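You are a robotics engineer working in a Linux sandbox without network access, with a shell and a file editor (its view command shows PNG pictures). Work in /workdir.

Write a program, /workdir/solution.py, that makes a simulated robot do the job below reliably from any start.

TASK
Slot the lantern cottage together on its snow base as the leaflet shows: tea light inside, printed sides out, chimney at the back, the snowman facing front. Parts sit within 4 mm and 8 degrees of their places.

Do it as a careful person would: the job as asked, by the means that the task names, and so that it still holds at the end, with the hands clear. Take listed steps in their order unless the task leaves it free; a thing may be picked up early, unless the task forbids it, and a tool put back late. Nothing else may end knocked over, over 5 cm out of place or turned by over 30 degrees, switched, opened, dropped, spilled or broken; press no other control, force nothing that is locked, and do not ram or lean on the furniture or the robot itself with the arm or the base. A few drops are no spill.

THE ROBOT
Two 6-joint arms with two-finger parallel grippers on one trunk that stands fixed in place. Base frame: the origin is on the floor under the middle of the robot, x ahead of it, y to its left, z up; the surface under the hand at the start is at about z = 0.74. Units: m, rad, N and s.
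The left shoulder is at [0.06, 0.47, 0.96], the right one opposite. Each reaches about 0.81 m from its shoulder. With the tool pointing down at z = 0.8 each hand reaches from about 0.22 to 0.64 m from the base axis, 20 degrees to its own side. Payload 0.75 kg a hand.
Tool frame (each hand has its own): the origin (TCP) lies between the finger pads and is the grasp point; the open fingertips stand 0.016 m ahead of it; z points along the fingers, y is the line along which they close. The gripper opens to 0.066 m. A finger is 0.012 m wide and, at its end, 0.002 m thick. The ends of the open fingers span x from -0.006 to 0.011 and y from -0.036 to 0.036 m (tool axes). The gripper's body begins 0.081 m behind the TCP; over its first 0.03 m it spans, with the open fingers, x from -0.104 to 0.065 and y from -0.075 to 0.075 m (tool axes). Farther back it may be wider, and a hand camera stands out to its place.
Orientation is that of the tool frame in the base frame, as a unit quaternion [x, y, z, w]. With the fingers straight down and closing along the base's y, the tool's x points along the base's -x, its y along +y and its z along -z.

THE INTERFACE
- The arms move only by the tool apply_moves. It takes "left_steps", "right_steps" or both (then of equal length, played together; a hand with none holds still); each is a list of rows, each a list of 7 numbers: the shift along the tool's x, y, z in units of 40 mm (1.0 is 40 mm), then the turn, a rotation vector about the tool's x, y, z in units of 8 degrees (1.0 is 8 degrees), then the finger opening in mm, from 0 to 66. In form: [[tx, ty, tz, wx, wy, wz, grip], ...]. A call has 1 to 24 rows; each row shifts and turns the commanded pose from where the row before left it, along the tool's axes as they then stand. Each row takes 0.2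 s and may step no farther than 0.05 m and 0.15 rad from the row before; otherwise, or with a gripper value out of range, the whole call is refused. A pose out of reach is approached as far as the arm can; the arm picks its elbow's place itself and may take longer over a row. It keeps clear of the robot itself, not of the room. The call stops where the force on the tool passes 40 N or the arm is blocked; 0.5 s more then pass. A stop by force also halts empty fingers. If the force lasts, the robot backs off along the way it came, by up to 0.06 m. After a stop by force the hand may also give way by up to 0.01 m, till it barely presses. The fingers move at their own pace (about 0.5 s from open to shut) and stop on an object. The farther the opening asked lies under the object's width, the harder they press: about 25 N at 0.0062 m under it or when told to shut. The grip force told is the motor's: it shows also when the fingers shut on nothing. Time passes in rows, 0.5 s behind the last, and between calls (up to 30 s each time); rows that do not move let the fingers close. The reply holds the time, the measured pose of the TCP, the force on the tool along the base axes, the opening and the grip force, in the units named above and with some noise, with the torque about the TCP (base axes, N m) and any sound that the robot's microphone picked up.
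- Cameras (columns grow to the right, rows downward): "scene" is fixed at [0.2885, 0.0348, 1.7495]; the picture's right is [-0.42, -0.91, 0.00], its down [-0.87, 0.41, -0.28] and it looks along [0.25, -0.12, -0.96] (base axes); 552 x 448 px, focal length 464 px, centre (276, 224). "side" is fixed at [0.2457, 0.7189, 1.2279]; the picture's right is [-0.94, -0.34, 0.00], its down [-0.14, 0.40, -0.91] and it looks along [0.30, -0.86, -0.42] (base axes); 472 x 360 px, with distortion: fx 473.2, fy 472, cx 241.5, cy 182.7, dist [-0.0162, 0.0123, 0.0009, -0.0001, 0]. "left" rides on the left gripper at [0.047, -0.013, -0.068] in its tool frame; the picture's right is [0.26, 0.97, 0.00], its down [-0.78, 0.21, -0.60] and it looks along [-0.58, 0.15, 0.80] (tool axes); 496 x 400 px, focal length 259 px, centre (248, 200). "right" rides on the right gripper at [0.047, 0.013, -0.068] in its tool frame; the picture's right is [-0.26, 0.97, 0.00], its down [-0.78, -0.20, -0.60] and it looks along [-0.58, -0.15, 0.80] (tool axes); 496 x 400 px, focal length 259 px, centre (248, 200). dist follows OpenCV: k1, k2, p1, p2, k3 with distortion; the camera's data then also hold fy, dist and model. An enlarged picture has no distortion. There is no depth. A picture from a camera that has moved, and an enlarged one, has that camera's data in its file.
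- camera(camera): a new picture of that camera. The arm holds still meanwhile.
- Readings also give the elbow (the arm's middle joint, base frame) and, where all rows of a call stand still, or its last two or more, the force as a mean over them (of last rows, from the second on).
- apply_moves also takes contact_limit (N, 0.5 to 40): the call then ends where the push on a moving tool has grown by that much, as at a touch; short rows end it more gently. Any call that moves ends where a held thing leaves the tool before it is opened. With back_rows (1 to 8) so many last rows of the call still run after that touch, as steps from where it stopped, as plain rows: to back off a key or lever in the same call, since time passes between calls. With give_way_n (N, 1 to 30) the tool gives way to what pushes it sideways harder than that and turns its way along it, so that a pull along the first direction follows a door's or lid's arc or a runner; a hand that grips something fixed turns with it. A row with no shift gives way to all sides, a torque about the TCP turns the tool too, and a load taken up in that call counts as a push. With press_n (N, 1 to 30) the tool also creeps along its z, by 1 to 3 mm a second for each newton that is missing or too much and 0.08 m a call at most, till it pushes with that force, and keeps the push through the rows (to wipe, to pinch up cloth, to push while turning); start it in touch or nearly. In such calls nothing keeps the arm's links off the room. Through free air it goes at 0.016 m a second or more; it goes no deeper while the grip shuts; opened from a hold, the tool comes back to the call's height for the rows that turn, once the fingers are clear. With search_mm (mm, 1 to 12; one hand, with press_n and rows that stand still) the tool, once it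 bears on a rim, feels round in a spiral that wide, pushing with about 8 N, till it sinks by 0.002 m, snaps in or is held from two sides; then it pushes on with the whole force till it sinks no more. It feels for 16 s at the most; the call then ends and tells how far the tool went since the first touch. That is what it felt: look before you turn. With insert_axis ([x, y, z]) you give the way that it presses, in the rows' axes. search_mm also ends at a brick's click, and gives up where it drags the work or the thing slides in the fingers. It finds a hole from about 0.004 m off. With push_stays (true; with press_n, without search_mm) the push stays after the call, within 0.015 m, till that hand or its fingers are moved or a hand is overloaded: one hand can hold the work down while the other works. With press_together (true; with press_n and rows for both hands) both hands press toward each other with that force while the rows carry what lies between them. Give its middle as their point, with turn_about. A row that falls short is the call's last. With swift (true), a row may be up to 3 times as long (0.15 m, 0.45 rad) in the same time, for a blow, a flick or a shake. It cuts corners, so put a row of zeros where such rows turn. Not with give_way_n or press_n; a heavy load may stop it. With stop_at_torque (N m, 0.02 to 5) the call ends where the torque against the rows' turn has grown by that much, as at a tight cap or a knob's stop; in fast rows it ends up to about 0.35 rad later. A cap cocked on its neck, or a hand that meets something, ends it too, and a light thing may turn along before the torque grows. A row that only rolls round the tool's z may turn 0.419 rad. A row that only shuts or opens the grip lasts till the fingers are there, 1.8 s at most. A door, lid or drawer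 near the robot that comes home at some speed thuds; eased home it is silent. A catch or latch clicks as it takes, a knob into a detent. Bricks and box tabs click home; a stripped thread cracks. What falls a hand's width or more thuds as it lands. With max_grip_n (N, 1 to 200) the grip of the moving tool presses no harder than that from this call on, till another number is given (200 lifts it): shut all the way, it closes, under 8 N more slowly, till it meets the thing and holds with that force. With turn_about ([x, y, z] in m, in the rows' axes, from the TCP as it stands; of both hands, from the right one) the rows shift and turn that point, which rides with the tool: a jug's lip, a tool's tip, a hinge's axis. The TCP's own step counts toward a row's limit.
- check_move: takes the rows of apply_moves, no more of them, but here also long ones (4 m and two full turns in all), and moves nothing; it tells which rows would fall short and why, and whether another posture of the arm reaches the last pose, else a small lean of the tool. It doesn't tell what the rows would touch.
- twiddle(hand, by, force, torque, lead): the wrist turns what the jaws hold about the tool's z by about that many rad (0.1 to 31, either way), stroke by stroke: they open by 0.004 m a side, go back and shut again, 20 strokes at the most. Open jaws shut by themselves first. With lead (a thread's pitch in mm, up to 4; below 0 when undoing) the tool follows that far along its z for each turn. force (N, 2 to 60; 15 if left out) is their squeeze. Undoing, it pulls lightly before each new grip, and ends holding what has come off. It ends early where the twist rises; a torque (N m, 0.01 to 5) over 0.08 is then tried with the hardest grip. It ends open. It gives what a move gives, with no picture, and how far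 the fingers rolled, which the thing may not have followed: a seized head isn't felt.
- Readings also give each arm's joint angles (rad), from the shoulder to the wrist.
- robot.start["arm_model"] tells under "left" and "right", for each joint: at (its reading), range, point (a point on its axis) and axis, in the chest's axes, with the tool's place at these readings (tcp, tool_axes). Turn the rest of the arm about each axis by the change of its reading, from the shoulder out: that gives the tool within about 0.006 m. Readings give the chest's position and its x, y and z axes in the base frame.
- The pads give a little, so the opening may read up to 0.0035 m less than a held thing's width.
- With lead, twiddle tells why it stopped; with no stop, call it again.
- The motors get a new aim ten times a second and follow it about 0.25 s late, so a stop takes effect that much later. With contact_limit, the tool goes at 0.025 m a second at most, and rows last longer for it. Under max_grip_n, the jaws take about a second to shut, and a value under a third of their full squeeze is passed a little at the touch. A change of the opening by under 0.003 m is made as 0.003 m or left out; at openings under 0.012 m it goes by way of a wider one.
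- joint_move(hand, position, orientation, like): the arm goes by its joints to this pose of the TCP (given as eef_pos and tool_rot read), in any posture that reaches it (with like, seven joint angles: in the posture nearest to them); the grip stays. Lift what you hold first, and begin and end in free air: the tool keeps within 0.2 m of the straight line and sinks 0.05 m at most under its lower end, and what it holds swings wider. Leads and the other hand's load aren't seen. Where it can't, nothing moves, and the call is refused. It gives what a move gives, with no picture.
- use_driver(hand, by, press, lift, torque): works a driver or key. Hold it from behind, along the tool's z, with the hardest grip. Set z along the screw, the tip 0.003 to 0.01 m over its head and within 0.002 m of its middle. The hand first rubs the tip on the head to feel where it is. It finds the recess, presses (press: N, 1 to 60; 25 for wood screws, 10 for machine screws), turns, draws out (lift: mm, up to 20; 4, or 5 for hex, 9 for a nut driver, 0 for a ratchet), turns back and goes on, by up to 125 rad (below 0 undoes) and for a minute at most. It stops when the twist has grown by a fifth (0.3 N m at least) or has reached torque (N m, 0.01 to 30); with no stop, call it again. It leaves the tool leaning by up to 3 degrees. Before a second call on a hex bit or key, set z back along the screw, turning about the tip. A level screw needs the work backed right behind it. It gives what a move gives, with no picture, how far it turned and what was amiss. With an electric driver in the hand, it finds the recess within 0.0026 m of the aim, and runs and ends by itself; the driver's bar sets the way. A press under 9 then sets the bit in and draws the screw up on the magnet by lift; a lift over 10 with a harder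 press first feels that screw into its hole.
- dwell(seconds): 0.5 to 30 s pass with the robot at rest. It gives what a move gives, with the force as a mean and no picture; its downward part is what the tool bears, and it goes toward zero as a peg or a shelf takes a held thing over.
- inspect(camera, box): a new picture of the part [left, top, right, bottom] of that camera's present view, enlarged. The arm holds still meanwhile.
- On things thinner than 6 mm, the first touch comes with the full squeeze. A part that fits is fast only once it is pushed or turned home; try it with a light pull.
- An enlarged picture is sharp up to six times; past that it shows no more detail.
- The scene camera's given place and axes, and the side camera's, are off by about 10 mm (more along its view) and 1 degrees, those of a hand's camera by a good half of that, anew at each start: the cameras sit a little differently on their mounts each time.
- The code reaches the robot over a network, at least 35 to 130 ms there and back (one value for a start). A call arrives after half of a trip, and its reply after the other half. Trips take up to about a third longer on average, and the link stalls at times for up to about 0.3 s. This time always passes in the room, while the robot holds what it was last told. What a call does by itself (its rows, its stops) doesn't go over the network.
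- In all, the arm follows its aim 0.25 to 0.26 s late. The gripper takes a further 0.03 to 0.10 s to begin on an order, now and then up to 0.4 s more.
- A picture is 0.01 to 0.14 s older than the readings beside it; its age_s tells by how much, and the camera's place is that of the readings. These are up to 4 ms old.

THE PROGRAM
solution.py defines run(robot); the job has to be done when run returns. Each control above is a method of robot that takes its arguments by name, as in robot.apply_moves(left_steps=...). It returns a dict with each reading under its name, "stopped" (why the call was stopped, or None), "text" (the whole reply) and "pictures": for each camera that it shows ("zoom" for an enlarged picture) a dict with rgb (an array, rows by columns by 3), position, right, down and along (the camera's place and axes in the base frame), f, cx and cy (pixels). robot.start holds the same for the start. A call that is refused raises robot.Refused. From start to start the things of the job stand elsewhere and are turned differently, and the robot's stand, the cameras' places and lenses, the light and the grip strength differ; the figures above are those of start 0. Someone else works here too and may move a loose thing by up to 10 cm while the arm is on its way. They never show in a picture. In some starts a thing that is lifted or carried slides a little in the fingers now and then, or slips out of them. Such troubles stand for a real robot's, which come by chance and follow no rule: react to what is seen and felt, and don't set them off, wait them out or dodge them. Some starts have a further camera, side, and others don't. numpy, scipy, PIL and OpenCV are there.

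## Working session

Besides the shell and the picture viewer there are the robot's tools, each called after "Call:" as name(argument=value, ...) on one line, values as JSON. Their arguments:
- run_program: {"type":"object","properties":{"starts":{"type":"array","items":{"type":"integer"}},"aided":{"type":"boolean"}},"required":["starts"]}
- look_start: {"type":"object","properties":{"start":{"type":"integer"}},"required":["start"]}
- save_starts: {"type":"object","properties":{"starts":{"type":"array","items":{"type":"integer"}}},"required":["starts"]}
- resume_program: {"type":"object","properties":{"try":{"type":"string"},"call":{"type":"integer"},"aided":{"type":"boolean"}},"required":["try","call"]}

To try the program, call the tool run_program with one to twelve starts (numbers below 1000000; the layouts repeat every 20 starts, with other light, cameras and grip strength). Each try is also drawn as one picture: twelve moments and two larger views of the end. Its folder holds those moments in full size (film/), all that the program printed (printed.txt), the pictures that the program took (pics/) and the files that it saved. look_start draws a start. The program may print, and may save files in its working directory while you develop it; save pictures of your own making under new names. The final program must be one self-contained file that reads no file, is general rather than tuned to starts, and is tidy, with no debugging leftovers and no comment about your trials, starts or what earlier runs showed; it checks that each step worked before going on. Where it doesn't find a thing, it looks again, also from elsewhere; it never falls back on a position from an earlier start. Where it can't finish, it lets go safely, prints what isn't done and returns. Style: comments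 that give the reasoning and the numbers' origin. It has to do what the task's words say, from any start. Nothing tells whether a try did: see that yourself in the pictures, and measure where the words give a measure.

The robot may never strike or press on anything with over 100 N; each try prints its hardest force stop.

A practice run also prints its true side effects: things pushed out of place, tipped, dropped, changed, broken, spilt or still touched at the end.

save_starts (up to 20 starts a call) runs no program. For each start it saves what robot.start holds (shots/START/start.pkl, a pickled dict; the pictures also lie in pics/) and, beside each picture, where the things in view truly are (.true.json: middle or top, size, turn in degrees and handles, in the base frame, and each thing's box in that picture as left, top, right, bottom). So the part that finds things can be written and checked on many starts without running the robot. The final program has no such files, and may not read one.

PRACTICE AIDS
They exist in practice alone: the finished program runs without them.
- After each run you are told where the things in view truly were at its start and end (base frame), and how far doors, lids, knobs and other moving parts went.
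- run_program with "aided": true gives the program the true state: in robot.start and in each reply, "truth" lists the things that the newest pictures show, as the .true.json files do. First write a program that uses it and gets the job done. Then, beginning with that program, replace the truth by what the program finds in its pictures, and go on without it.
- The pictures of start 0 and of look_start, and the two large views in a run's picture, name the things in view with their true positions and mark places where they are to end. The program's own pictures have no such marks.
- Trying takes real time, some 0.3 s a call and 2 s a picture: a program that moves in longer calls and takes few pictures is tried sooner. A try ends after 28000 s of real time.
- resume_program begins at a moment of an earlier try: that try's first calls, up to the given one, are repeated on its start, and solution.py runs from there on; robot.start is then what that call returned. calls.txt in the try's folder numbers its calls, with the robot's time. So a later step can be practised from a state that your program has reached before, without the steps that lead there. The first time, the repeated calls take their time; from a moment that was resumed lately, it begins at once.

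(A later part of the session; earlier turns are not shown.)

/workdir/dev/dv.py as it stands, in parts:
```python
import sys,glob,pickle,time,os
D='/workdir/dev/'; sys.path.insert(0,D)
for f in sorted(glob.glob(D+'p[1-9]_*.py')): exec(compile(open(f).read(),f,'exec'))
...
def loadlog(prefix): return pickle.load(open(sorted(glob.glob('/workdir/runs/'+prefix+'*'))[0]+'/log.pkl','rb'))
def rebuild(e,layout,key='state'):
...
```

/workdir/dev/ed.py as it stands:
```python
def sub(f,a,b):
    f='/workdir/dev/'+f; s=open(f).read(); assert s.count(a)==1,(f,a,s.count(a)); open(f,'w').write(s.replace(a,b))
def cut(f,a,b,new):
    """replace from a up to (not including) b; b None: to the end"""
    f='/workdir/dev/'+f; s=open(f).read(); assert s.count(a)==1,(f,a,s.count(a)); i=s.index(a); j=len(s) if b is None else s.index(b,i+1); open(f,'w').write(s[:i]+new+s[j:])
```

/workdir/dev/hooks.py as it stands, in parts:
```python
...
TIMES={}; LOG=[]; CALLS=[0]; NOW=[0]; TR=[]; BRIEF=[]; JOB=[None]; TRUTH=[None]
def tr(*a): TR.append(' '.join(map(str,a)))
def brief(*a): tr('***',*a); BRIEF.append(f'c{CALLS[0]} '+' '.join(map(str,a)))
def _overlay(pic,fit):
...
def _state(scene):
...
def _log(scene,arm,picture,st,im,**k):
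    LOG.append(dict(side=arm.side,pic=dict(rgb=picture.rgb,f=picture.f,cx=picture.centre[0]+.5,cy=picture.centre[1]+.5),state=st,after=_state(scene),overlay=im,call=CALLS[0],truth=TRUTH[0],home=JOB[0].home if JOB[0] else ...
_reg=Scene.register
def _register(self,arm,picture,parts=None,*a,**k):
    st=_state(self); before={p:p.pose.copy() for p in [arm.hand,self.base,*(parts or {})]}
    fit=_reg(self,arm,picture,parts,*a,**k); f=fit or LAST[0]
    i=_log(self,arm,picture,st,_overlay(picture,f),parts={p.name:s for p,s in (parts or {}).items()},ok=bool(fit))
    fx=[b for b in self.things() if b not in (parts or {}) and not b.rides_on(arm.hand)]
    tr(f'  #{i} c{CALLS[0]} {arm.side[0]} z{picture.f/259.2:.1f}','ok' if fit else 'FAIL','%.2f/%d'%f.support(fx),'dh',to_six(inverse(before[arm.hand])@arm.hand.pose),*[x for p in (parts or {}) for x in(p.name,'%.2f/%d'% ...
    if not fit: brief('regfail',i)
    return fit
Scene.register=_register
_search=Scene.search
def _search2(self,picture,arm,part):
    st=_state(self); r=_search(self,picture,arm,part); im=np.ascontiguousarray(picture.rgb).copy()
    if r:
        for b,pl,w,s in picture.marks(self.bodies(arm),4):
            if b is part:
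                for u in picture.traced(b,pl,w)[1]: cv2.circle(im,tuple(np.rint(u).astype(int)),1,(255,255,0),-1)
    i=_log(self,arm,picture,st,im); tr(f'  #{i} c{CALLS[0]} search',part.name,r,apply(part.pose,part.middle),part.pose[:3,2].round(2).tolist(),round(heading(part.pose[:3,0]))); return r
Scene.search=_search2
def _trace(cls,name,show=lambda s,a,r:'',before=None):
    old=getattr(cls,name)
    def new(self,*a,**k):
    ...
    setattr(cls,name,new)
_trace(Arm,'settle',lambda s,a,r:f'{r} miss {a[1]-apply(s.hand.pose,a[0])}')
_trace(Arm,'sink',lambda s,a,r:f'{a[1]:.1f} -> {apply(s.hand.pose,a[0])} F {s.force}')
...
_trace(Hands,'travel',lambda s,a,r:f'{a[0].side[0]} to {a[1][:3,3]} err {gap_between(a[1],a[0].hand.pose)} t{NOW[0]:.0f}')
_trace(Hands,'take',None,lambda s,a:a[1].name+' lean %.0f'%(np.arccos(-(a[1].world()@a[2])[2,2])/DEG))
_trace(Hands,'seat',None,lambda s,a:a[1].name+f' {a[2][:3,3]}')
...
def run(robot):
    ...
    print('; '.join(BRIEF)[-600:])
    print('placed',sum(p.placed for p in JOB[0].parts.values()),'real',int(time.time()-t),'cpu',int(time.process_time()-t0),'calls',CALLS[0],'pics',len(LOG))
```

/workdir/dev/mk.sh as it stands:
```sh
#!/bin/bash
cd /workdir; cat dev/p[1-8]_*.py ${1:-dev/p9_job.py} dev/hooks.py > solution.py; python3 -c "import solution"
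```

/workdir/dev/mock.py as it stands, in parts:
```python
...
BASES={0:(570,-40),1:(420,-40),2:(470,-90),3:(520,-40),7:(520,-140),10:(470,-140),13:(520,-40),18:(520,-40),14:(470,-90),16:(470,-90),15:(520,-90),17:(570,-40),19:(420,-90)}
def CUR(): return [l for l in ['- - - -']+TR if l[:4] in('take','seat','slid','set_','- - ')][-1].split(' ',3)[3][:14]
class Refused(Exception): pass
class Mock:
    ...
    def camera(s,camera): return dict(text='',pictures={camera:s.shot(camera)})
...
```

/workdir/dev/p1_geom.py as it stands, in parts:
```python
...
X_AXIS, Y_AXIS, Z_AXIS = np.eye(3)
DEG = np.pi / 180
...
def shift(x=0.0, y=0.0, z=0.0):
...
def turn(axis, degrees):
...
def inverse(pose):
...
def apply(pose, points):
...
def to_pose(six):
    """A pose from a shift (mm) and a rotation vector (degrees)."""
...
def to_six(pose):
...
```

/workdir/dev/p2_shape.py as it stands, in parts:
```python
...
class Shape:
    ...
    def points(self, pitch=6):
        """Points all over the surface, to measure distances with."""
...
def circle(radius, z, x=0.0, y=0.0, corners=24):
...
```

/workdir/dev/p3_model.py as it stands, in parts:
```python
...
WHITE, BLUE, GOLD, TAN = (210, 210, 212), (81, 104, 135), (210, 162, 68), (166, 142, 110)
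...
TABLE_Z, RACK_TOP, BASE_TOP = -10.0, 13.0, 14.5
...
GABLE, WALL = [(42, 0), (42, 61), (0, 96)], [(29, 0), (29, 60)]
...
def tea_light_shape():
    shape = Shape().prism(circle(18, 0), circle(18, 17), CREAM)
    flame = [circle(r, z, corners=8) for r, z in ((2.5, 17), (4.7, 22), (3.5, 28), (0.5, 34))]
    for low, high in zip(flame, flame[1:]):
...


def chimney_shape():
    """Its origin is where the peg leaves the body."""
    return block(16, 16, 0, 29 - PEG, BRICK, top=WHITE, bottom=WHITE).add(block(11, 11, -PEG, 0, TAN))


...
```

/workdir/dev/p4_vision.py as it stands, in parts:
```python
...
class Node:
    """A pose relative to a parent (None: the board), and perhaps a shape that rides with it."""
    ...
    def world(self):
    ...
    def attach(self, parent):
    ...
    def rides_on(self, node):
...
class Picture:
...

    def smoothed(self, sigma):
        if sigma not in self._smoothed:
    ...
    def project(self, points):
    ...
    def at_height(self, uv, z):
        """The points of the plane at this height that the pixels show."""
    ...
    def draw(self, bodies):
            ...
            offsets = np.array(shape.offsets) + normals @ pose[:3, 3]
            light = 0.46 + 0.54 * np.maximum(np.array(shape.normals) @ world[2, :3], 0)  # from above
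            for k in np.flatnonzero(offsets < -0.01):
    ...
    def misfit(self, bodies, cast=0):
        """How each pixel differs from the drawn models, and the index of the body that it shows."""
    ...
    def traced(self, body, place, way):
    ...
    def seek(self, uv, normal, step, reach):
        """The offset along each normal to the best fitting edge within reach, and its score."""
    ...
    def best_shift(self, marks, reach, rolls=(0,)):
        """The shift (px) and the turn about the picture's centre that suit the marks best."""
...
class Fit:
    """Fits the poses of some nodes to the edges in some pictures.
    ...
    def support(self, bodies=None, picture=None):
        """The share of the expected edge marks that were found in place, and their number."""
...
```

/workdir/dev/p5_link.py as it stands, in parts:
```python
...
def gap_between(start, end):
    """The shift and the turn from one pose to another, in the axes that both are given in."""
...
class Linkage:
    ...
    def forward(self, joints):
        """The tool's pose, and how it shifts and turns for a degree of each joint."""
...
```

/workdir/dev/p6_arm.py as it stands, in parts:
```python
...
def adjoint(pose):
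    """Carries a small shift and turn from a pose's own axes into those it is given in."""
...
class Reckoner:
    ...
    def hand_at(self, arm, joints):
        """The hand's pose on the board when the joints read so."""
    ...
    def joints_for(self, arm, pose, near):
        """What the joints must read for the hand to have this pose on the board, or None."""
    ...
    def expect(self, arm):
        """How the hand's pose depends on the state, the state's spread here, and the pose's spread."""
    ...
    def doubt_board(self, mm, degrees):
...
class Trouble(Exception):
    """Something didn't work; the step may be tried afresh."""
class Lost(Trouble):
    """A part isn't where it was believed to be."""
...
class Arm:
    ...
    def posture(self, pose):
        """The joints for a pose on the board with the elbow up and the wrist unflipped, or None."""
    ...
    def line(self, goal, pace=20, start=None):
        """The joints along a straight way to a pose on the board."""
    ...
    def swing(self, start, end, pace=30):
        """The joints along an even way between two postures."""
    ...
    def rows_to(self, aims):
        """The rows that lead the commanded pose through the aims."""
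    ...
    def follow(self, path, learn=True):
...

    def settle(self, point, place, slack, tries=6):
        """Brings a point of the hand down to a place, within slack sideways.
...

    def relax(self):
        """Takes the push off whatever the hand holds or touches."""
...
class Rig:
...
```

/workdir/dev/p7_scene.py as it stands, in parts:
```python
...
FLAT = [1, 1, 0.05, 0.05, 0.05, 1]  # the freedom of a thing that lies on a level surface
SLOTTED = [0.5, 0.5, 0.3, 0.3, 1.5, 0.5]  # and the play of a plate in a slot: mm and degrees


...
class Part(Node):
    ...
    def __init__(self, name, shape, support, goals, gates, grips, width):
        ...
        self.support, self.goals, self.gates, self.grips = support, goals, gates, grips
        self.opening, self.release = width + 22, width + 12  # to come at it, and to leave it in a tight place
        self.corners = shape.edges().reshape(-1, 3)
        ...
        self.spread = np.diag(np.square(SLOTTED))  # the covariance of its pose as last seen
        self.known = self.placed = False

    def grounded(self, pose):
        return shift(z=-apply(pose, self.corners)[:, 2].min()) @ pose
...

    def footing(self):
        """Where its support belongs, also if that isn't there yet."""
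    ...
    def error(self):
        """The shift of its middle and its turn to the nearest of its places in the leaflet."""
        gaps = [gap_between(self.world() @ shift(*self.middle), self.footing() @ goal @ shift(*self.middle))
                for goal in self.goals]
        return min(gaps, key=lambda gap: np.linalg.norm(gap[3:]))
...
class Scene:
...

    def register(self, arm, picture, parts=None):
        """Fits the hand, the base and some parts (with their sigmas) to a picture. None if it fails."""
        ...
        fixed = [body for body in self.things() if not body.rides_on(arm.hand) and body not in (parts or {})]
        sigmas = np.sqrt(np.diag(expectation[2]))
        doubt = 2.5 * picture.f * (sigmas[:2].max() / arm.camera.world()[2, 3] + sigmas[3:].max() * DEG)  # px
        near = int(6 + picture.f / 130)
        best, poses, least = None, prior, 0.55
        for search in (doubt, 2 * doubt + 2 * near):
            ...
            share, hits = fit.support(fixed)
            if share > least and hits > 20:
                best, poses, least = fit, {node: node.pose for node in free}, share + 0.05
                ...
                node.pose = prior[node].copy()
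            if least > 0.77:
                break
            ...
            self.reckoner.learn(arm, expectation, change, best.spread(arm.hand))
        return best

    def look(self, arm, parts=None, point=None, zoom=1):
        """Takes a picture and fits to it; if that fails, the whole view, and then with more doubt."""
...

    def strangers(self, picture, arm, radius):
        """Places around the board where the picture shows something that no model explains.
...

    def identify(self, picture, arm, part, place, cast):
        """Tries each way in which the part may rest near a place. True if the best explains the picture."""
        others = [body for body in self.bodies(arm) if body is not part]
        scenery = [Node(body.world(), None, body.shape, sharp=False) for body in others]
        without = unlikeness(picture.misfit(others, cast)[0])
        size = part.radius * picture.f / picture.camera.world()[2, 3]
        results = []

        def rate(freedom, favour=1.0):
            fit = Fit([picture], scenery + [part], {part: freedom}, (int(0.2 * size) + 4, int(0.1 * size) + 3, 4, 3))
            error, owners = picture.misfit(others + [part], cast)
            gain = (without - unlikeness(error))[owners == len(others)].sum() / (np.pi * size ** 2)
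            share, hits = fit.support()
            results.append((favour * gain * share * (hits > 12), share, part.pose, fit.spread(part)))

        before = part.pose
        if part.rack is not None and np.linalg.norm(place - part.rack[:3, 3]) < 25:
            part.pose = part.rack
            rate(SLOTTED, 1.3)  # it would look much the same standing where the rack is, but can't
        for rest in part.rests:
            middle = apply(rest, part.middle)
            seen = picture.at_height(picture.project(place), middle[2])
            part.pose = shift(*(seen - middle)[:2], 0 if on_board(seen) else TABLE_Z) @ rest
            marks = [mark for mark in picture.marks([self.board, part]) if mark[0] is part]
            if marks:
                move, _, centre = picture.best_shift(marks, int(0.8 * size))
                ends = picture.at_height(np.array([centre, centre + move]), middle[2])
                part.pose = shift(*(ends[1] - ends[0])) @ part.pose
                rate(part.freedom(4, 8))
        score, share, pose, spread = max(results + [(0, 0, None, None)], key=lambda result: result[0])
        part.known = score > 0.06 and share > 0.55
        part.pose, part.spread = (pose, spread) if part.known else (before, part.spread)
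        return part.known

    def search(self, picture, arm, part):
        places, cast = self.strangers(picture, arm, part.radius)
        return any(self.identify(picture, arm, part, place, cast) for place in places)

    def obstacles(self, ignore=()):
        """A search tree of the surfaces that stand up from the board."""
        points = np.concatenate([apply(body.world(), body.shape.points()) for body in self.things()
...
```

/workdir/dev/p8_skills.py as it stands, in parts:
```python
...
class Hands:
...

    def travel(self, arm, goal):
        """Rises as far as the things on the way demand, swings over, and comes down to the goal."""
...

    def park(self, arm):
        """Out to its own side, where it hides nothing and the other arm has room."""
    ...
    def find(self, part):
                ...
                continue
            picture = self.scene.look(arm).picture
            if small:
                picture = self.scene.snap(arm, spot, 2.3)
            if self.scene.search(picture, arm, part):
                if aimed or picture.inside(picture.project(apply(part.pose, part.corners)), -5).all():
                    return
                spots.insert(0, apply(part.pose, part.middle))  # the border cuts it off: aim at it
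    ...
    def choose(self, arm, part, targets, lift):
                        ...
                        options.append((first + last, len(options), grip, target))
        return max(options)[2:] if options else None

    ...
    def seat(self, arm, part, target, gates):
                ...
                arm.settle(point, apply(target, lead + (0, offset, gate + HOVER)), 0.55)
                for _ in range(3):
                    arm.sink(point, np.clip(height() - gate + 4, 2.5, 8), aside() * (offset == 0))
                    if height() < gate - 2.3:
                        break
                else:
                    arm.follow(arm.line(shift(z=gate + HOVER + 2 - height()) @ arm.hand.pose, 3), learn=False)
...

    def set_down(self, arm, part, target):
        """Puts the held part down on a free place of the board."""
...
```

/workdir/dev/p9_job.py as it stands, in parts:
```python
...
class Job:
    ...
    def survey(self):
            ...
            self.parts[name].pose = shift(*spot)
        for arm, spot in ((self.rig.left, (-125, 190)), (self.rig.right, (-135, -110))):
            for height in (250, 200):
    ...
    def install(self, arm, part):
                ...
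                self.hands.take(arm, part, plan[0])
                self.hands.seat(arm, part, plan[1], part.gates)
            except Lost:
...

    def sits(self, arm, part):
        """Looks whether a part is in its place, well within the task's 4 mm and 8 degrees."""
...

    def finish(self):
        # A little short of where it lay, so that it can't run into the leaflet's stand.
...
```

View /tmp/a.png

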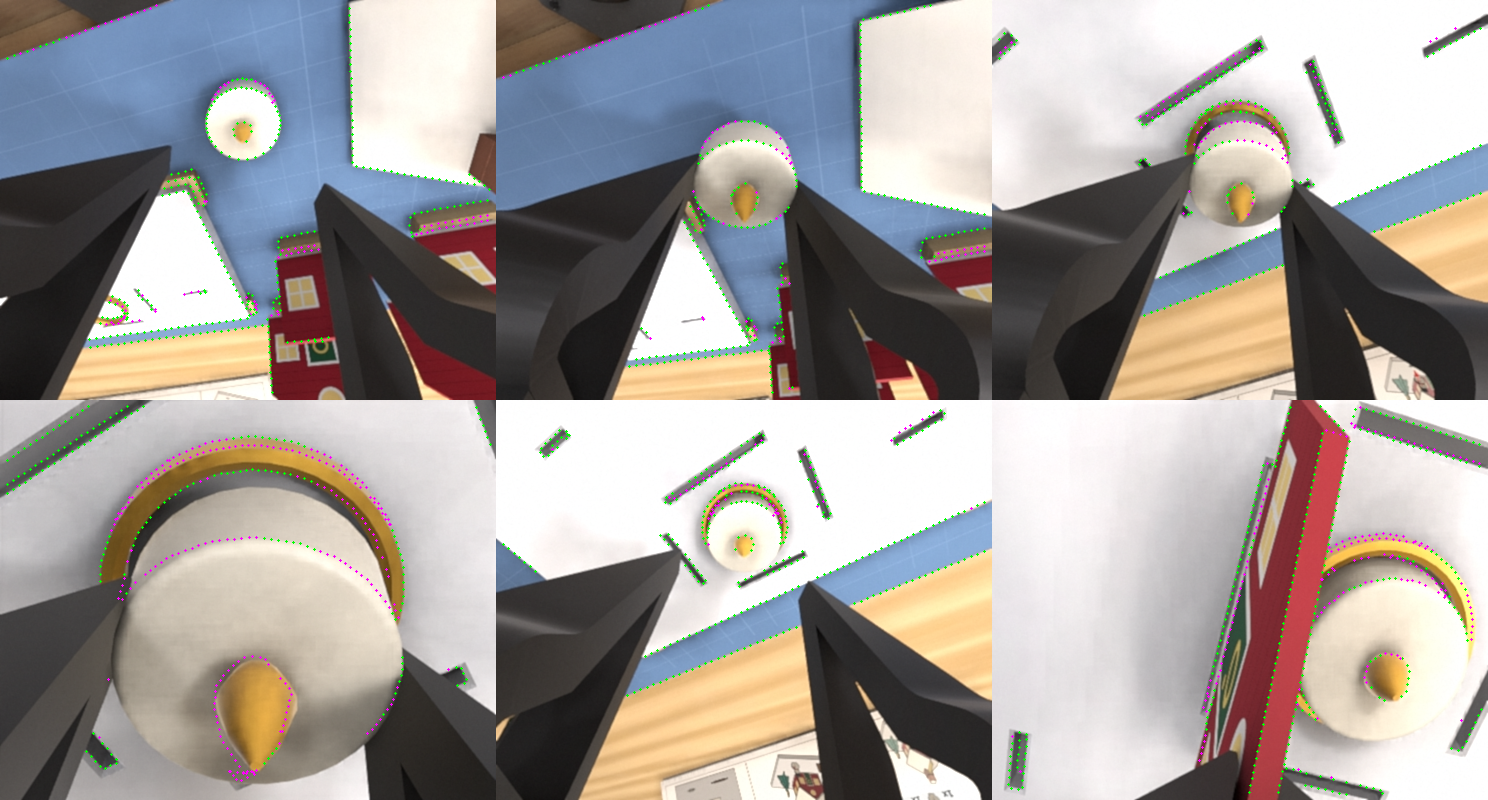

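```bash
cd /workdir; python3 - <<'E'
import sys; sys.path.insert(0,'/workdir/dev')
from ed import *
sub('p4_vision.py','0.46 + 0.54 *','0.52 + 0.48 *')
sub('p3_model.py','((2.5, 17), (4.7, 22), (3.5, 28), (0.5, 34))','((2.3, 17), (4.3, 22), (3.2, 27), (0.4, 33))')
sub('p3_model.py','top=WHITE, bottom=WHITE)','top=WHITE, bottom=(175, 175, 177))')

# ---- arm
cut('p6_arm.py','    def settle(self','    def relax(self','''    def settle(self, point, place, slack, tries=5):
        """Brings a point of the hand down to a place, within slack sideways.

        A stroke lands within about 0.4 mm of the last like it, so it is repeated with a trim. Both
        wrist joints take a run-up each time, or a small trim would be lost in their friction.
        """
        target = np.array(place, float)
        end = self.nudged(self.joints, point, target)
        run_up = self.nudged(end, point, target + 5 * Z_AXIS) - end
        run_up[3:5] = np.copysign(np.maximum(np.abs(run_up[3:5]), 0.45), run_up[3:5])
        for _ in range(tries):
            end = self.nudged(self.joints, point, target)
            self.follow([self.joints] + [end + share * run_up for share in (1, 0.99, 0.5, 0)], learn=False)
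            miss = place - apply(self.hand.pose, point)
            if np.abs(miss[:2]).max() < slack and abs(miss[2]) < 1.5:
                return True
            target += 0.8 * np.clip(miss, -3, 3)
        return False

    def sink(self, point, depth):
        """Carries on downward from the commanded pose, so that the joints keep their lag."""
        spot, joints, aims = apply(self.hand.pose, point), self.joints, []
        lag = self.lag()
        for share in np.linspace(0, 1, int(depth / 3.1) + 2)[1:]:
            joints = self.nudged(joints, point, spot - share * depth * Z_AXIS)
            aims.append(self.link.forward(joints + lag)[0])
        self.rig.play({self: self.rows_to(aims)})

''')

# ---- scene
sub('p7_scene.py','SLOTTED = [0.5, 0.5, 0.3, 0.3, 1.5, 0.5]  # and the play of a plate in a slot: mm and degrees',
'''SLOTTED = [0.5, 0.5, 0.3, 0.3, 1.5, 0.5]  # and the play of a plate in a slot: mm and degrees
SLANT = 4.4  # a 3 mm plate in its 3.6 mm slot stands upright, or has tipped this far to either side''')
sub('p7_scene.py','''        self.known = self.placed = False

''','''        self.slant = 0.0  # how far it is to lean toward its printed side for the time being
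        self.known = self.placed = False

''')
sub('p7_scene.py','''    def footing(self):''','''    def stances(self):
        """The poses that it may have taken by now without leaving its place."""
        if self.rests:
            return [self.pose]
        upright = self.pose @ turn(Y_AXIS, np.arcsin(self.pose[2, 0]) / DEG)
        return [upright @ turn(Y_AXIS, lean) for lean in (0, SLANT, -SLANT)]

    def footing(self):''')
sub('p7_scene.py','''        gaps = [gap_between(self.world() @ shift(*self.middle), self.footing() @ goal @ shift(*self.middle))
                for goal in self.goals]''','''        places = [self.footing() @ goal @ turn(Y_AXIS, -self.slant) for goal in self.goals]
        gaps = [gap_between(self.world() @ shift(*self.middle), place @ shift(*self.middle)) for place in places]''')
cut('p7_scene.py','    def register(self','        sigmas = np.sqrt(np.diag(expectation','''    def register(self, arm, picture):
        """Fits the hand and the base to a picture. False if too few edges are where they should be."""
        expectation = self.reckoner.expect(arm)
        free = {arm.hand: expectation[2], self.base: np.multiply(FLAT, [0.4, 0.4, 1, 1, 1, 0.15])}
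        prior, mount = {node: node.pose.copy() for node in free}, arm.camera.pose.copy()
        bodies = self.bodies(arm)
        fixed = [body for body in self.things() if not body.rides_on(arm.hand)]
''')
sub('p7_scene.py','best, poses, least = None, prior, 0.55','best, poses, least = None, prior, 0.5')
sub('p7_scene.py','if least > 0.77:','if least > 0.72:')
cut('p7_scene.py','''        return best

''','    def strangers(self','''        return best is not None

    def look(self, arm, point=None, zoom=1):
        """Takes a picture and fits the hand to it; if that fails, the whole view, and then with more doubt."""
        for attempt in range(3):
            picture = self.snap(arm, point, 1 if attempt else zoom)
            if self.register(arm, picture):
                return picture
            if attempt or zoom == 1:
                self.reckoner.doubt_board(6, 1)
        raise Trouble("the board isn't seen where it should be")

    def scenery(self, arm, part):
        """All but this part, as things that only hide it or stand behind it."""
        return [Node(body.world(), None, body.shape, sharp=False) for body in self.bodies(arm) if body is not part]

    def measure(self, picture, arm, part, guesses, spread):
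        """Fits a part from each guess of its pose and keeps the best. Returns its support."""
        bodies, near, results = self.scenery(arm, part) + [part], int(6 + picture.f / 130), []
        for guess in guesses:
            part.pose = guess
            share, hits = Fit([picture], bodies, {part: spread}, (near, near // 2 + 1, 3)).support()
            results.append((share * np.sqrt(hits) * (1 if results else 1.1), share, hits, part.pose))
        _, share, hits, part.pose = max(results, key=lambda result: result[0])
        return share, hits

    def examine(self, arm, part, guesses, spread, point=None, zoom=1):
        """Places the hand by all else in a new picture, and then measures the part in it."""
        part.sharp = False
        try:
            picture = self.look(arm, point, zoom)
        finally:
            part.sharp = True
        return self.measure(picture, arm, part, guesses, spread)

''')
cut('p7_scene.py','    def identify(self','    def search(self','''    def identify(self, picture, arm, part, place, cast):
        """Tries each way in which the part may rest near a place. True if the best explains the picture."""
        others = self.scenery(arm, part)
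        without = unlikeness(picture.misfit(others, cast)[0])
        size = part.radius * picture.f / picture.camera.world()[2, 3]
        results = []

        def rate(freedom, favour=1.0):
            fit = Fit([picture], others + [part], {part: freedom}, (int(0.2 * size) + 4, int(0.1 * size) + 3, 4, 3))
            error, owners = picture.misfit(others + [part], cast)
            gain = (without - unlikeness(error))[owners == len(others)].sum() / (np.pi * size ** 2)
            share, hits = fit.support()
            results.append((favour * gain * share * (hits > 12), share, part.pose, fit.spread(part)))

        def lay(rest, point):
            middle = apply(rest, part.middle)
            seen = picture.at_height(picture.project(point), middle[2])
            floor = 0 if on_board(seen) else TABLE_Z
            seen = picture.at_height(picture.project(point), middle[2] + floor)
            part.pose = shift(*(seen - middle)[:2], floor) @ rest
            return seen[2]

        before = part.pose
        if part.rack is not None and np.linalg.norm(place - part.rack[:3, 3]) < 25:
            part.pose = part.rack
            rate(SLOTTED, 1.3)  # it would look much the same standing where the rack is, but can't
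        for rest in part.rests:
            height = lay(rest, place)
            marks = [mark for mark in picture.marks([self.board, part]) if mark[0] is part]
            if marks:
                move, _, centre = picture.best_shift(marks, int(0.8 * size))
                ends = picture.at_height(np.array([centre, centre + move]), height)
                part.pose = shift(*(ends[1] - ends[0])) @ part.pose
                rate(part.freedom(4, 8))
        # Some of its ways look much alike, so all get a try where the edges fitted best.
        _, share, pose, _ = max(results + [(0, 0, None, None)], key=lambda result: result[1])
        if share > 0.55 and len(part.rests) > 1:
            for rest in part.rests:
                lay(rest, apply(pose, part.middle))
                rate(part.freedom(4, 8))
        score, share, pose, spread = max(results + [(0, 0, None, None)], key=lambda result: result[0])
        part.known = score > 0.025 and share > 0.55
        part.pose, part.spread = (pose, spread) if part.known else (before, part.spread)
        return part.known

''')

# ---- skills
cut('p8_skills.py','    def travel(self','    def park(self','''    def route(self, arm, joints, goal, hull, tree, margin):
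        """A way that rises as far as the things on it demand, swings over and comes down to the goal, or None."""
        reckoner = self.rig.reckoner
        here = reckoner.hand_at(arm, joints)

        def clear(posture):
            pose = reckoner.hand_at(arm, posture)
            return headroom(pose, hull) > margin + 5 and room(tree, pose, hull, margin + 1) > margin

        rises = range(0, 260, 15)
        starts = {up: reckoner.joints_for(arm, shift(z=up) @ here, joints) for up in rises}
        ends = {up: arm.posture(shift(z=up) @ goal) for up in rises}
        starts, ends = ({up: posture for up, posture in own.items() if posture is not None and clear(posture)}
                        for own in (starts, ends))
        shares = np.linspace(0, 1, 33)[1:-1][np.argsort(np.arange(1, 32) % 4 > 0, kind="stable")]  # coarse ones first
        for up, down in sorted(itertools.product(starts, ends), key=lambda pair: sum(pair) + 0.2 * max(pair)):
            if all(clear(starts[up] + (ends[down] - starts[up]) * share) for share in shares):
                path = arm.line(shift(z=up) @ here, start=joints) if up else [joints]
                path += arm.swing(path[-1], ends[down])[1:]
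                return path + (arm.line(goal, start=path[-1])[1:] if down else [])
        return None

    def travel(self, arm, goal):
        held = self.held(arm)
        tree, hull = self.scene.obstacles(held), self.scene.hull(arm, max(arm.opening, arm.grip), held)
        for margin in (MARGIN, 0.6 * MARGIN):
            path = self.route(arm, arm.joints, goal, hull, tree, margin)
            if path:
                return arm.follow(path)
        raise Trouble(f"there is no clear way for the {arm.side} arm")

''')
sub('p8_skills.py','picture = self.scene.look(arm).picture','picture = self.scene.look(arm)')
cut('p8_skills.py','        return max(options)[2:] if options else None','    def set_down(self','''        for _, _, grip, target in sorted(options, reverse=True)[:8]:
            load = np.r_[self.scene.hull(arm, part.width), apply(inverse(grip), part.shape.points())]
            if self.route(arm, arm.posture(part.world() @ grip), shift(z=lift) @ target @ grip, load, tree, MARGIN):
                return grip, target
        return None

    def grasp(self, arm, part, grip):
        """Comes over a part, looks how it stands by now, and shuts the fingers on it."""
        self.make_way(arm, part.world())
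        arm.grip = part.opening
        self.travel(arm, part.world() @ grip @ shift(z=-45))
        before = part.pose
        spread = part.spread + (part.freedom(1.5, 2) if part.rests else 0)
        if self.scene.examine(arm, part, part.stances(), spread)[0] < 0.45:
            part.pose = before
            raise Lost(f"the {part.name} isn't where it was")
        goal = part.world() @ grip
        arm.follow(arm.line(goal, 10))
        miss = gap_between(arm.hand.pose, goal)
        if np.abs(miss[:2]).max() > 1.8 or abs(miss[2]) > 2.5:
            arm.settle(np.zeros(3), goal[:3, 3], 1.4, 3)
        arm.set_grip(0)
        part.attach(arm.hand)
        # The pads square it up and centre it; it keeps what they leave free.
        part.pose = to_pose(to_six(part.pose @ grip) * [1, 0, 1, 0, 1, 0]) @ inverse(grip)
        part.placed = False

    def take(self, arm, part, grip):
        self.grasp(arm, part, grip)
        arm.follow(arm.line(shift(z=30) @ arm.hand.pose, 8))
        self.check_hold(arm, part, fresh=True)

    def check_hold(self, arm, part, point=None, zoom=1, fresh=False):
        """Measures the held part. It may slide and turn between the pads; across them it stays as first seen."""
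        carry = adjoint(inverse(part.pose))
        sigmas = [1.5, 0.3, 2, 0.4, 1.5, 0.5] if fresh else [1.5, 0.1, 3, 0.1, 2, 0.1]
        guesses = [shift(*arm.hand.pose[2, :3] * -slid) @ part.pose for slid in (0, 6)]
        share, hits = self.scene.examine(arm, part, guesses, carry @ np.diag(np.square(sigmas)) @ carry.T, point, zoom)
        # The opening tells of a wide part; a plate is no thicker than the pads give.
        if not (abs(arm.opening - part.width + 1.5) < 3.5 if part.width > 6 else share > 0.35 or hits > 14):
            raise Lost(f"the {part.name} isn't in the hand")

    def let_go(self, arm, part):
        arm.relax()
        arm.set_grip(part.release)
        part.attach(None)
        arm.follow(arm.line(shift(z=50) @ arm.hand.pose, 14))

    def lower(self, arm, part, point, floor, reach):
        """Sinks the held part until a point of the hand is at the floor or stalls. True if within reach of it."""
        def left():
            return apply(arm.hand.pose, point)[2] - floor

        owed = 0.0  # commanded but not gone, which presses with about 1.5 N a mm
        while left() > 1 and owed < (3 if left() < reach else 7.5):
            before = left()
            step = min(before + 1.5, 9 if owed < 3 else 3)
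            arm.sink(point, step)
            owed = max(owed + step - (before - left()), 0)
        return left() < reach

    def seat(self, arm, part, target):
        """Lowers the held part through its gates until it sits at the target, and lets go."""
        def above(height):
            return shift(z=height) @ target @ inverse(part.pose)

        self.make_way(arm, target)
        entry = max(part.gates[0], GABLE[1][1] * ("wall" in part.name))  # a wall must first pass the gables
        self.travel(arm, above(entry + 13))
        self.check_hold(arm, part)
        path = arm.line(above(entry + HOVER + 3), 6)
        if entry > part.gates[0]:
            path += arm.line(above(part.gates[0] + HOVER + 3), 8, path[-1])[1:]
        arm.follow(path)
        for gate, stop in zip(part.gates, [gate + HOVER + 3 for gate in part.gates[1:]] + [0]):
            # The point that meets the gate first: the end of a tab, or a fir top's slit.
            lead = np.array([0, 0, max(part.corners[:, 2].min(), -gate)])
            for offset in ((0, 0), (0, 0), (0, 1.3), (0, -1.3), (1, 0), (-1, 0), (0, 2.6), (0, -2.6)):
                self.check_hold(arm, part, apply(target, lead + gate * Z_AXIS), 1 if part.name == "roof" else 2.8)
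                point = apply(part.pose, lead)
                arm.settle(point, apply(target, lead + (*offset, gate + HOVER)), 0.6)
                if self.lower(arm, part, point, apply(target, lead)[2] + stop, 0.55 * (gate - stop)):
                    break
                arm.follow(arm.line(above(gate + HOVER + 4), 4), learn=False)
            else:
                raise Trouble(f"the {part.name} doesn't go in")
        self.stand(arm, part, target)

    def stand(self, arm, part, target):
        """Lets go of a part that sits at the target; a plate that isn't as it should lean is tipped so first."""
        target = target @ turn(Y_AXIS, -part.slant)
        if not part.rests and abs(to_six(inverse(target) @ part.world())[4]) > 1.2:
            lifted = shift(z=part.world()[2, 3] - target[2, 3] + 0.5)
            arm.follow(arm.line(lifted @ target @ inverse(part.pose), 3), learn=False)
        self.let_go(arm, part)
        part.pose, part.spread = target, np.diag(np.square(SLOTTED))

''')
sub('p8_skills.py','''        for _ in range(3):
            gap = headroom(part.world(), part.corners)
            if gap > 1:
                arm.sink(np.zeros(3), gap + 0.5)
''','''        self.lower(arm, part, np.zeros(3), arm.hand.pose[2, 3] - headroom(part.world(), part.corners), 3)
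''')

# ---- job
sub('p9_job.py','''((self.rig.left, (-125, 190)), (self.rig.right, (-135, -110)))''','''((self.rig.left, (-125, 200)), (self.rig.right, (-135, -90)))''')
sub('p9_job.py','''            picture = self.scene.look(arm).picture
            if arm is self.rig.left:
                for name in ("roof", "tea light"):
                    self.scene.search(picture, arm, self.parts[name])
''','''            picture = self.scene.look(arm)
            if arm is self.rig.right:
                picture = self.scene.snap(arm, [*spot, 0], 2.3)
            for name in ("roof", "tea light") if arm is self.rig.left else ("chimney",):
                self.scene.search(picture, arm, self.parts[name])
''')
sub('p9_job.py','self.hands.seat(arm, part, plan[1], part.gates)','self.hands.seat(arm, part, plan[1])')
cut('p9_job.py','    def sits(self','    def finish(self','''    def set_upright(self, arm, part):
        """Tips a gable that has been leaning out of the walls' way against them."""
        part.slant, target = 0.0, part.footing() @ part.goals[0]
        for _ in range(3):
            plan = self.hands.choose(arm, part, [target], 0)
            if plan is None:
                break
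            self.hands.grasp(arm, part, plan[0])
            self.hands.stand(arm, part, target)
            if self.sits(arm, part):
                return
        raise Trouble(f"the {part.name} doesn't stand upright")

    def sits(self, arm, part):
        """Looks whether a part is in its place, well within the task's 4 mm and 8 degrees."""
        share, _ = self.scene.examine(arm, part, part.stances(), [1, 1, 1, 1.5, 1.5, 1.5])
        error = part.error()
        limit = 2.2 if "gable" in part.name else 3.3  # the gables decide where walls and roof fit
        part.placed = (share > 0.4 and np.linalg.norm(error[:3]) < limit
                       and np.linalg.norm(error[3:] * [1, 1, part.name != "tea light"]) < 6)
        return part.placed

    def work(self):
        self.survey()
        for name in LOOSE:
            self.gather(self.parts[name])
        gables = [self.parts[name] for name in HOUSE[1:3]]
        for gable in gables:
            gable.slant = SLANT  # upright, they would leave a wall only 1 mm at each end
        for arm, names, height in ((self.rig.left, HOUSE, 190), (self.rig.right, GARDEN, 240)):
            self.bring_board(arm, names, height)
            for name in names:
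                if name == "roof":
                    for gable in gables:
                        self.set_upright(arm, gable)
                self.install(arm, self.parts[name])

''')

# ---- hooks
cut('hooks.py','_reg=Scene.register','_search=Scene.search','''_reg=Scene.register
def _register(self,arm,picture):
    st=_state(self); before=arm.hand.pose.copy(); ok=_reg(self,arm,picture); f=LAST[0]
    i=_log(self,arm,picture,st,_overlay(picture,f),ok=ok,blunt=[n for n,p in self.parts.items() if not p.sharp])
    fx=[b for b in self.things() if not b.rides_on(arm.hand)]
    tr(f'  #{i} c{CALLS[0]} {arm.side[0]} z{picture.f/259.2:.1f}','ok' if ok else 'FAIL','%.2f/%d'%f.support(fx),'dh',to_six(inverse(before)@arm.hand.pose))
    if not ok: brief('regfail',i)
    return ok
Scene.register=_register
_meas=Scene.measure
def _measure(self,picture,arm,part,guesses,spread):
    before=part.pose.copy(); r=_meas(self,picture,arm,part,guesses,spread); e=LOG[-1]
    e['measure']=dict(part=part.name,guesses=guesses,spread=spread); e['after']=_state(self)
    for b,pl,w,s in picture.marks(self.bodies(arm)):
        if b is part:
            _,uv,nm=picture.traced(b,pl,w); off,sc=picture.seek(uv,nm,s,3)
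            for u,o,q in zip(uv,off,sc): cv2.circle(e['overlay'],tuple(np.rint(u).astype(int)),1,(0,255,255) if abs(o)<1.5 and q>.25 else (255,128,0),-1)
    TR[-1]+=' | '+part.name+' %.2f/%d '%r+str(to_six(inverse(before)@part.pose))
    return r
Scene.measure=_measure
''')
sub('hooks.py',"_trace(Arm,'settle',lambda s,a,r:f'{r} miss {a[1]-apply(s.hand.pose,a[0])}')",'''_settle=Arm.settle
def _settle2(s,point,place,*a,**k):
    ms=[]; f=s.follow
    def g(*x,**y): f(*x,**y); ms.append(place-apply(s.hand.pose,point))
    s.follow=g
    try: r=_settle(s,point,place,*a,**k)
    finally: del s.follow
    tr(f'  settle c{CALLS[0]}',r,*ms); return r
Arm.settle=_settle2''')
sub('hooks.py',"_trace(Hands,'take',None,","_trace(Hands,'grasp',None,")
sub('hooks.py',"print('placed',","print({k:int(v) for k,v in TIMES.items()},'placed',")
sub('hooks.py',"'calls',CALLS[0],","'sim',int(NOW[0]),'calls',CALLS[0],")
sub('mock.py',"in('take','seat'","in('gras','seat'")
E
cat > dev/reg.py <<'E'
exec(open('/workdir/dev/dv.py').read())
for d,lay,idx in (('022_start2',2,(5,9,13)),('022_start13',13,(5,))):
    L=loadlog(d)
    for i in idx:
        sc,arm,pic=rebuild(L[i],lay); p=sc.parts['chimney']; t=time.time(); print(sc.search(pic,arm,p),p.pose[2,2].round(1),apply(p.pose,p.middle),round(time.time()-t,1))
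L=loadlog('022_start13')
for i in (16,20,21):
    sc,arm,pic=rebuild(L[i],13); p=sc.parts['door gable']; p.sharp=False; print(sc.register(arm,pic),end=' '); p.sharp=True
    print(sc.measure(pic,arm,p,p.stances(),[1,1,1,1.5,1.5,1.5]),to_six(p.pose))
E
export OMP_NUM_THREADS=1; python3 dev/reg.py; bash dev/mk.sh; echo 13 2 | xargs -n1 -P2 python3 dev/mock.py
```

```text
True -1.0 [-180.83  -60.08    4.73] 8.3
True -1.0 [-181.64  -59.43    4.5 ] 7.5
True -1.0 [-185.27  -61.98    4.5 ] 7.4
True 1.0 [-125.06  -70.21   18.  ] 8.8
True (0.9183673469387755, 45) [ 79.46 179.78  12.89  -0.09  -3.77  -0.  ]
True (1.0, 36) [-5.52 -0.02 14.66  0.37  5.14 -0.13]
True (0.9534883720930233, 41) [-5.28 -0.32 14.52  0.2   5.04 -0.03]
c17 EXC AttributeError("'Part' object has no attribute 'width'")
{'apply_moves': 0, 'camera': 0, 'inspect': 0} placed 0 real 29 cpu 29 sim 10 calls 17 pics 5
layout 2 sim 10 close {} maxerr [229.  368.  129.5 125.  129.5 180. ] []
c33 EXC AttributeError("'Part' object has no attribute 'width'")
{'apply_moves': 1, 'camera': 0, 'inspect': 0} placed 0 real 41 cpu 41 sim 37 calls 33 pics 9
layout 13 sim 37 close {'[406.   98.4 7': 10} maxerr [174.  368.  115.5   0.    0.  180. ] ['406.   98.4 751.']
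```

```bash
cd /workdir; python3 - <<'E'
import sys; sys.path.insert(0,'/workdir/dev')
from ed import *
sub('p7_scene.py','''        self.opening, self.release = width + 22''','''        self.width = width
        self.opening, self.release = width + 22''')
sub('p4_vision.py','''    def smoothed(self''','''    def around(self, point, half):
        """The part of the picture within so many pixels of where it shows a point."""
        low = np.clip(self.project(point) - half, 0, self.size - 20).astype(int)
        cx, cy = self.centre + 0.5 - low
        rgb = self.rgb[low[1]:low[1] + int(2 * half), low[0]:low[0] + int(2 * half)]
        return Picture({"rgb": rgb, "f": self.f, "cx": cx, "cy": cy}, self.camera)

    def smoothed(self''')
sub('p7_scene.py','''        others = self.scenery(arm, part)
        without = unlikeness(picture.misfit(others, cast)[0])
        size = part.radius * picture.f / picture.camera.world()[2, 3]
''','''        size = part.radius * picture.f / picture.camera.world()[2, 3]
        picture, others = picture.around(place, 3.5 * size + 10), self.scenery(arm, part)
        without = unlikeness(picture.misfit(others, cast)[0])
''')
E
export OMP_NUM_THREADS=1; python3 dev/reg.py; bash dev/mk.sh; echo 13 2 | xargs -n1 -P2 python3 dev/mock.py
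```

```text
True -1.0 [-180.83  -60.08    4.73] 3.4
True -1.0 [-181.64  -59.43    4.5 ] 3.3
True -1.0 [-185.27  -61.98    4.5 ] 3.3
True 1.0 [-125.06  -70.21   18.  ] 5.1
True (0.9183673469387755, 45) [ 79.46 179.78  12.89  -0.09  -3.77  -0.  ]
True (1.0, 36) [-5.52 -0.02 14.66  0.37  5.14 -0.13]
True (0.9534883720930233, 41) [-5.28 -0.32 14.52  0.2   5.04 -0.03]
c227 regfail 60
{'apply_moves': 11, 'camera': 5, 'inspect': 0} placed 13 real 138 cpu 136 sim 510 calls 341 pics 89
layout 13 sim 510 close {'[406.   98.4 7': 10, 'fence [-55.1  ': 11} maxerr [1.1 0.7 0.7 1.2 1.  2.7] ['406.   98.4 751.', ' 406.  -171.6  7', '506.  -41.6 751.']
c250 regfail 65
{'apply_moves': 13, 'camera': 5, 'inspect': 0} placed 13 real 151 cpu 149 sim 567 calls 363 pics 94
layout 2 sim 567 close {'[396.9  89.1 7': 10} maxerr [1.1 0.9 0.7 1.7 1.  1.5] ['396.9  89.1 750.', ' 396.9 -160.9  7', '451.9 -90.9 750.']
```

```bash
cd /workdir; grep -n -B6 -A8 "FAIL" runs/mock13_/trace.txt | cut -c1-200
```

```text
179-  #57 c219 r z1.0 ok 0.94/341 dh [-1.   0.8 -0.1  0.1  0.   0.1] | short fir foot 0.97/30 [ 0.1  0.1  0.  -0.  -0.1  0.1]
180-  set_grip c221 r 0 -> 2.5
181-  #58 c223 r z1.0 ok 0.98/299 dh [ 0.  -0.   0.1  0.1 -0.  -0. ] | short fir foot 0.96/24 [ 0.1  0.3  0.2  0.3 -0.1  0. ]
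182-seat c223 t335 short fir foot [ 15.2 -88.   14.6]
183-  travel c224 r to [ 15.2 -92.2  77.9] err [-0. -0. -0. -0. -0. -0.] t338
184-  #59 c225 r z1.0 ok 0.97/229 dh [ 0.6 -0.3  0.1 -0.  -0.1 -0.1] | short fir foot 0.84/21 [ 0.   0.   0.1  0.1 -0.   0. ]
185:  #60 c227 r z2.8 FAIL 0.78/14 dh [0. 0. 0. 0. 0. 0.]
186-*** regfail 60
187-  #61 c228 r z1.0 ok 0.95/250 dh [ 0.1 -0.1 -0.3 -0.1 -0.   0. ] | short fir foot 1.00/24 [ 0.   0.  -0.1  0.1 -0.   0. ]
188-  settle c229 True [ 0. -0.  0.]
189-  sink c230 9.0 -> [ 15.2 -88.    8.6] F [0 0 0]
190-  sink c231 4.5 -> [ 15.2 -88.    4.1] F [0 0 0]
191-let_go c231 t343 err [-0.8 -0.   1.5  0.1 -0.6  0.9]
192-  set_grip c233 r 15 -> 15.0
193-  #62 c235 r z1.0 ok 0.99/229 dh [-0.3 -0.2 -0.  -0.1  0.1 -0.1] | short fir foot 0.96/22 [ 0.1 -0.2  0.1  0.1  0.3 -0.3]
```

```bash
cd /workdir; sed -i 's/if share > least and hits > 20:/if share > least and hits > 10:/' dev/p7_scene.py; sed -i 's/"roof" else 2.8)/"roof" else 2.5)/' dev/p8_skills.py; bash dev/mk.sh
```

```text
(no output)
```

Call:
run_program(starts=[13,2], aided=true)

```text
start 13: the program ran to its end; ended at 692 s after 402 calls; force stops 0; side effects: none; picture: runs/023_start13/film.png
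truly, at the start (base frame, m): back gable middle [0.6, 0.245, 0.807], turned -90.0 degrees; door gable middle [0.6, 0.14, 0.807], turned -90.0 degrees; side wall middle [0.52, 0.245, 0.788], turned -90.0 degrees; side wall middle [0.52, 0.15, 0.788], turned -90.0 degrees; tall fir foot middle [0.6, -0.225, 0.786], turned -90.0 degrees; tall fir top middle [0.6, -0.32, 0.801], turned -90.0 degrees; short fir foot middle [0.52, -0.225, 0.78], turned -90.0 degrees; short fir top middle [0.52, -0.32, 0.791], turned -90.0 degrees; picket fence middle [0.43, -0.23, 0.774], turned -90.0 degrees; snowman middle [0.43, -0.32, 0.783], turned -90.0 degrees; battery tea light middle [0.415, 0.125, 0.767], turned 90.0 degrees; snowy roof middle [0.42, 0.23, 0.78], turned -90.0 degrees; chimney middle [0.395, -0.11, 0.768], turned -90.0 degrees; snow base middle [0.52, -0.04, 0.759], turned -90.0 degrees; blue project board middle [0.5, -0.04, 0.751], turned -90.0 degrees
truly, at the end (base frame, m): back gable middle [0.563, -0.044, 0.809], turned 89.0 degrees; door gable middle [0.497, -0.044, 0.809], turned -91.0 degrees; side wall middle [0.533, -0.004, 0.79], turned 179.0 degrees; side wall middle [0.532, -0.085, 0.79], turned -1.0 degrees; tall fir foot middle [0.533, 0.044, 0.788], turned -91.0 degrees; tall fir top middle [0.534, 0.044, 0.812], turned 179.0 degrees; short fir foot middle [0.521, -0.132, 0.782], turned -90.0 degrees; short fir top middle [0.521, -0.132, 0.802], turned 179.0 degrees; picket fence middle [0.453, 0.017, 0.776], turned -91.0 degrees; snowman middle [0.454, -0.098, 0.785], turned -92.0 degrees; battery tea light middle [0.532, -0.044, 0.781], turned 77.0 degrees; snowy roof middle [0.531, -0.044, 0.849], turned -90.0 degrees; chimney middle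 [0.555, -0.044, 0.885], turned 0.0 degrees; folded red t-shirt middle [0.495, 0.655, 0.771], turned -89.0 degrees; folded red t-shirt middle [0.505, 0.659, 0.75], turned -91.0 degrees
c143 regfail 34
{'apply_moves': 1354, 'camera': 82, 'inspect': 25} placed 13 real 1547 cpu 87 sim 691 calls 402 pics 93

start 2: the program ran to its end; ended at 70 s after 36 calls; force stops 1, the hardest at 52 N; side effects: none; picture: runs/023_start2/film.png
truly, at the start (base frame, m): back gable middle [0.55, 0.195, 0.807], turned -90.0 degrees; door gable middle [0.55, 0.09, 0.807], turned -90.0 degrees; side wall middle [0.47, 0.195, 0.788], turned -90.0 degrees; side wall middle [0.47, 0.1, 0.788], turned -90.0 degrees; tall fir foot middle [0.55, -0.275, 0.786], turned -90.0 degrees; tall fir top middle [0.55, -0.37, 0.801], turned -90.0 degrees; short fir foot middle [0.47, -0.275, 0.78], turned -90.0 degrees; short fir top middle [0.47, -0.37, 0.791], turned -90.0 degrees; picket fence middle [0.38, -0.28, 0.774], turned -90.0 degrees; snowman middle [0.38, -0.37, 0.783], turned -90.0 degrees; battery tea light middle [0.365, 0.075, 0.767], turned 90.0 degrees; snowy roof middle [0.37, 0.18, 0.78], turned -90.0 degrees; chimney middle [0.29, -0.15, 0.754], turned 92.0 degrees; snow base middle [0.47, -0.09, 0.759], turned -90.0 degrees; blue project board middle [0.45, -0.09, 0.751], turned -90.0 degrees
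truly, at the end (base frame, m): back gable middle [0.55, 0.195, 0.807], turned -90.0 degrees; door gable middle [0.55, 0.09, 0.807], turned -90.0 degrees; side wall middle [0.47, 0.195, 0.788], turned -90.0 degrees; side wall middle [0.47, 0.1, 0.788], turned -90.0 degrees; tall fir foot middle [0.55, -0.275, 0.786], turned -90.0 degrees; tall fir top middle [0.55, -0.37, 0.801], turned -90.0 degrees; short fir foot middle [0.47, -0.275, 0.78], turned -90.0 degrees; short fir top middle [0.47, -0.37, 0.791], turned -90.0 degrees; picket fence middle [0.38, -0.28, 0.774], turned -90.0 degrees; snowman middle [0.38, -0.37, 0.783], turned -90.0 degrees; battery tea light middle [0.365, 0.075, 0.767], turned 90.0 degrees; snowy roof middle [0.37, 0.18, 0.78], turned -90.0 degrees; chimney middle [0.288, -0.1, 0.754], turned 93.0 degrees; blue project board middle [0.45, -0.09, 0.751], turned -90.0 degrees; snow base middle [0.47, -0.09, 0.759], turned -90.0 degrees; folded red t-shirt middle [0.445, 0.605, 0.771], turned -89.0 degrees
isn't where it was; c36 STOPPED stopped in row 1 (right hand): the force on the tool passed its limit at 52 N (the readings are from after the stop); the commanded pose is now the measured one; c36 set_grip TROUBLE the move was stopped: stopped in row 1 (right hand): the force on the tool passed its limit at 52 N (the readings are from after the stop); the commanded pose is now the measured one; c36 EXC Trouble('the move was stopped: stopped in row 1 (right hand): the force on the tool passed its limit at 52 N (the readings are from after the stop); the commanded pose is now the measured one')
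{'apply_moves': 77, 'camera': 10, 'inspect': 8} placed 0 real 119 cpu 23 sim 69 calls 36 pics 11
```

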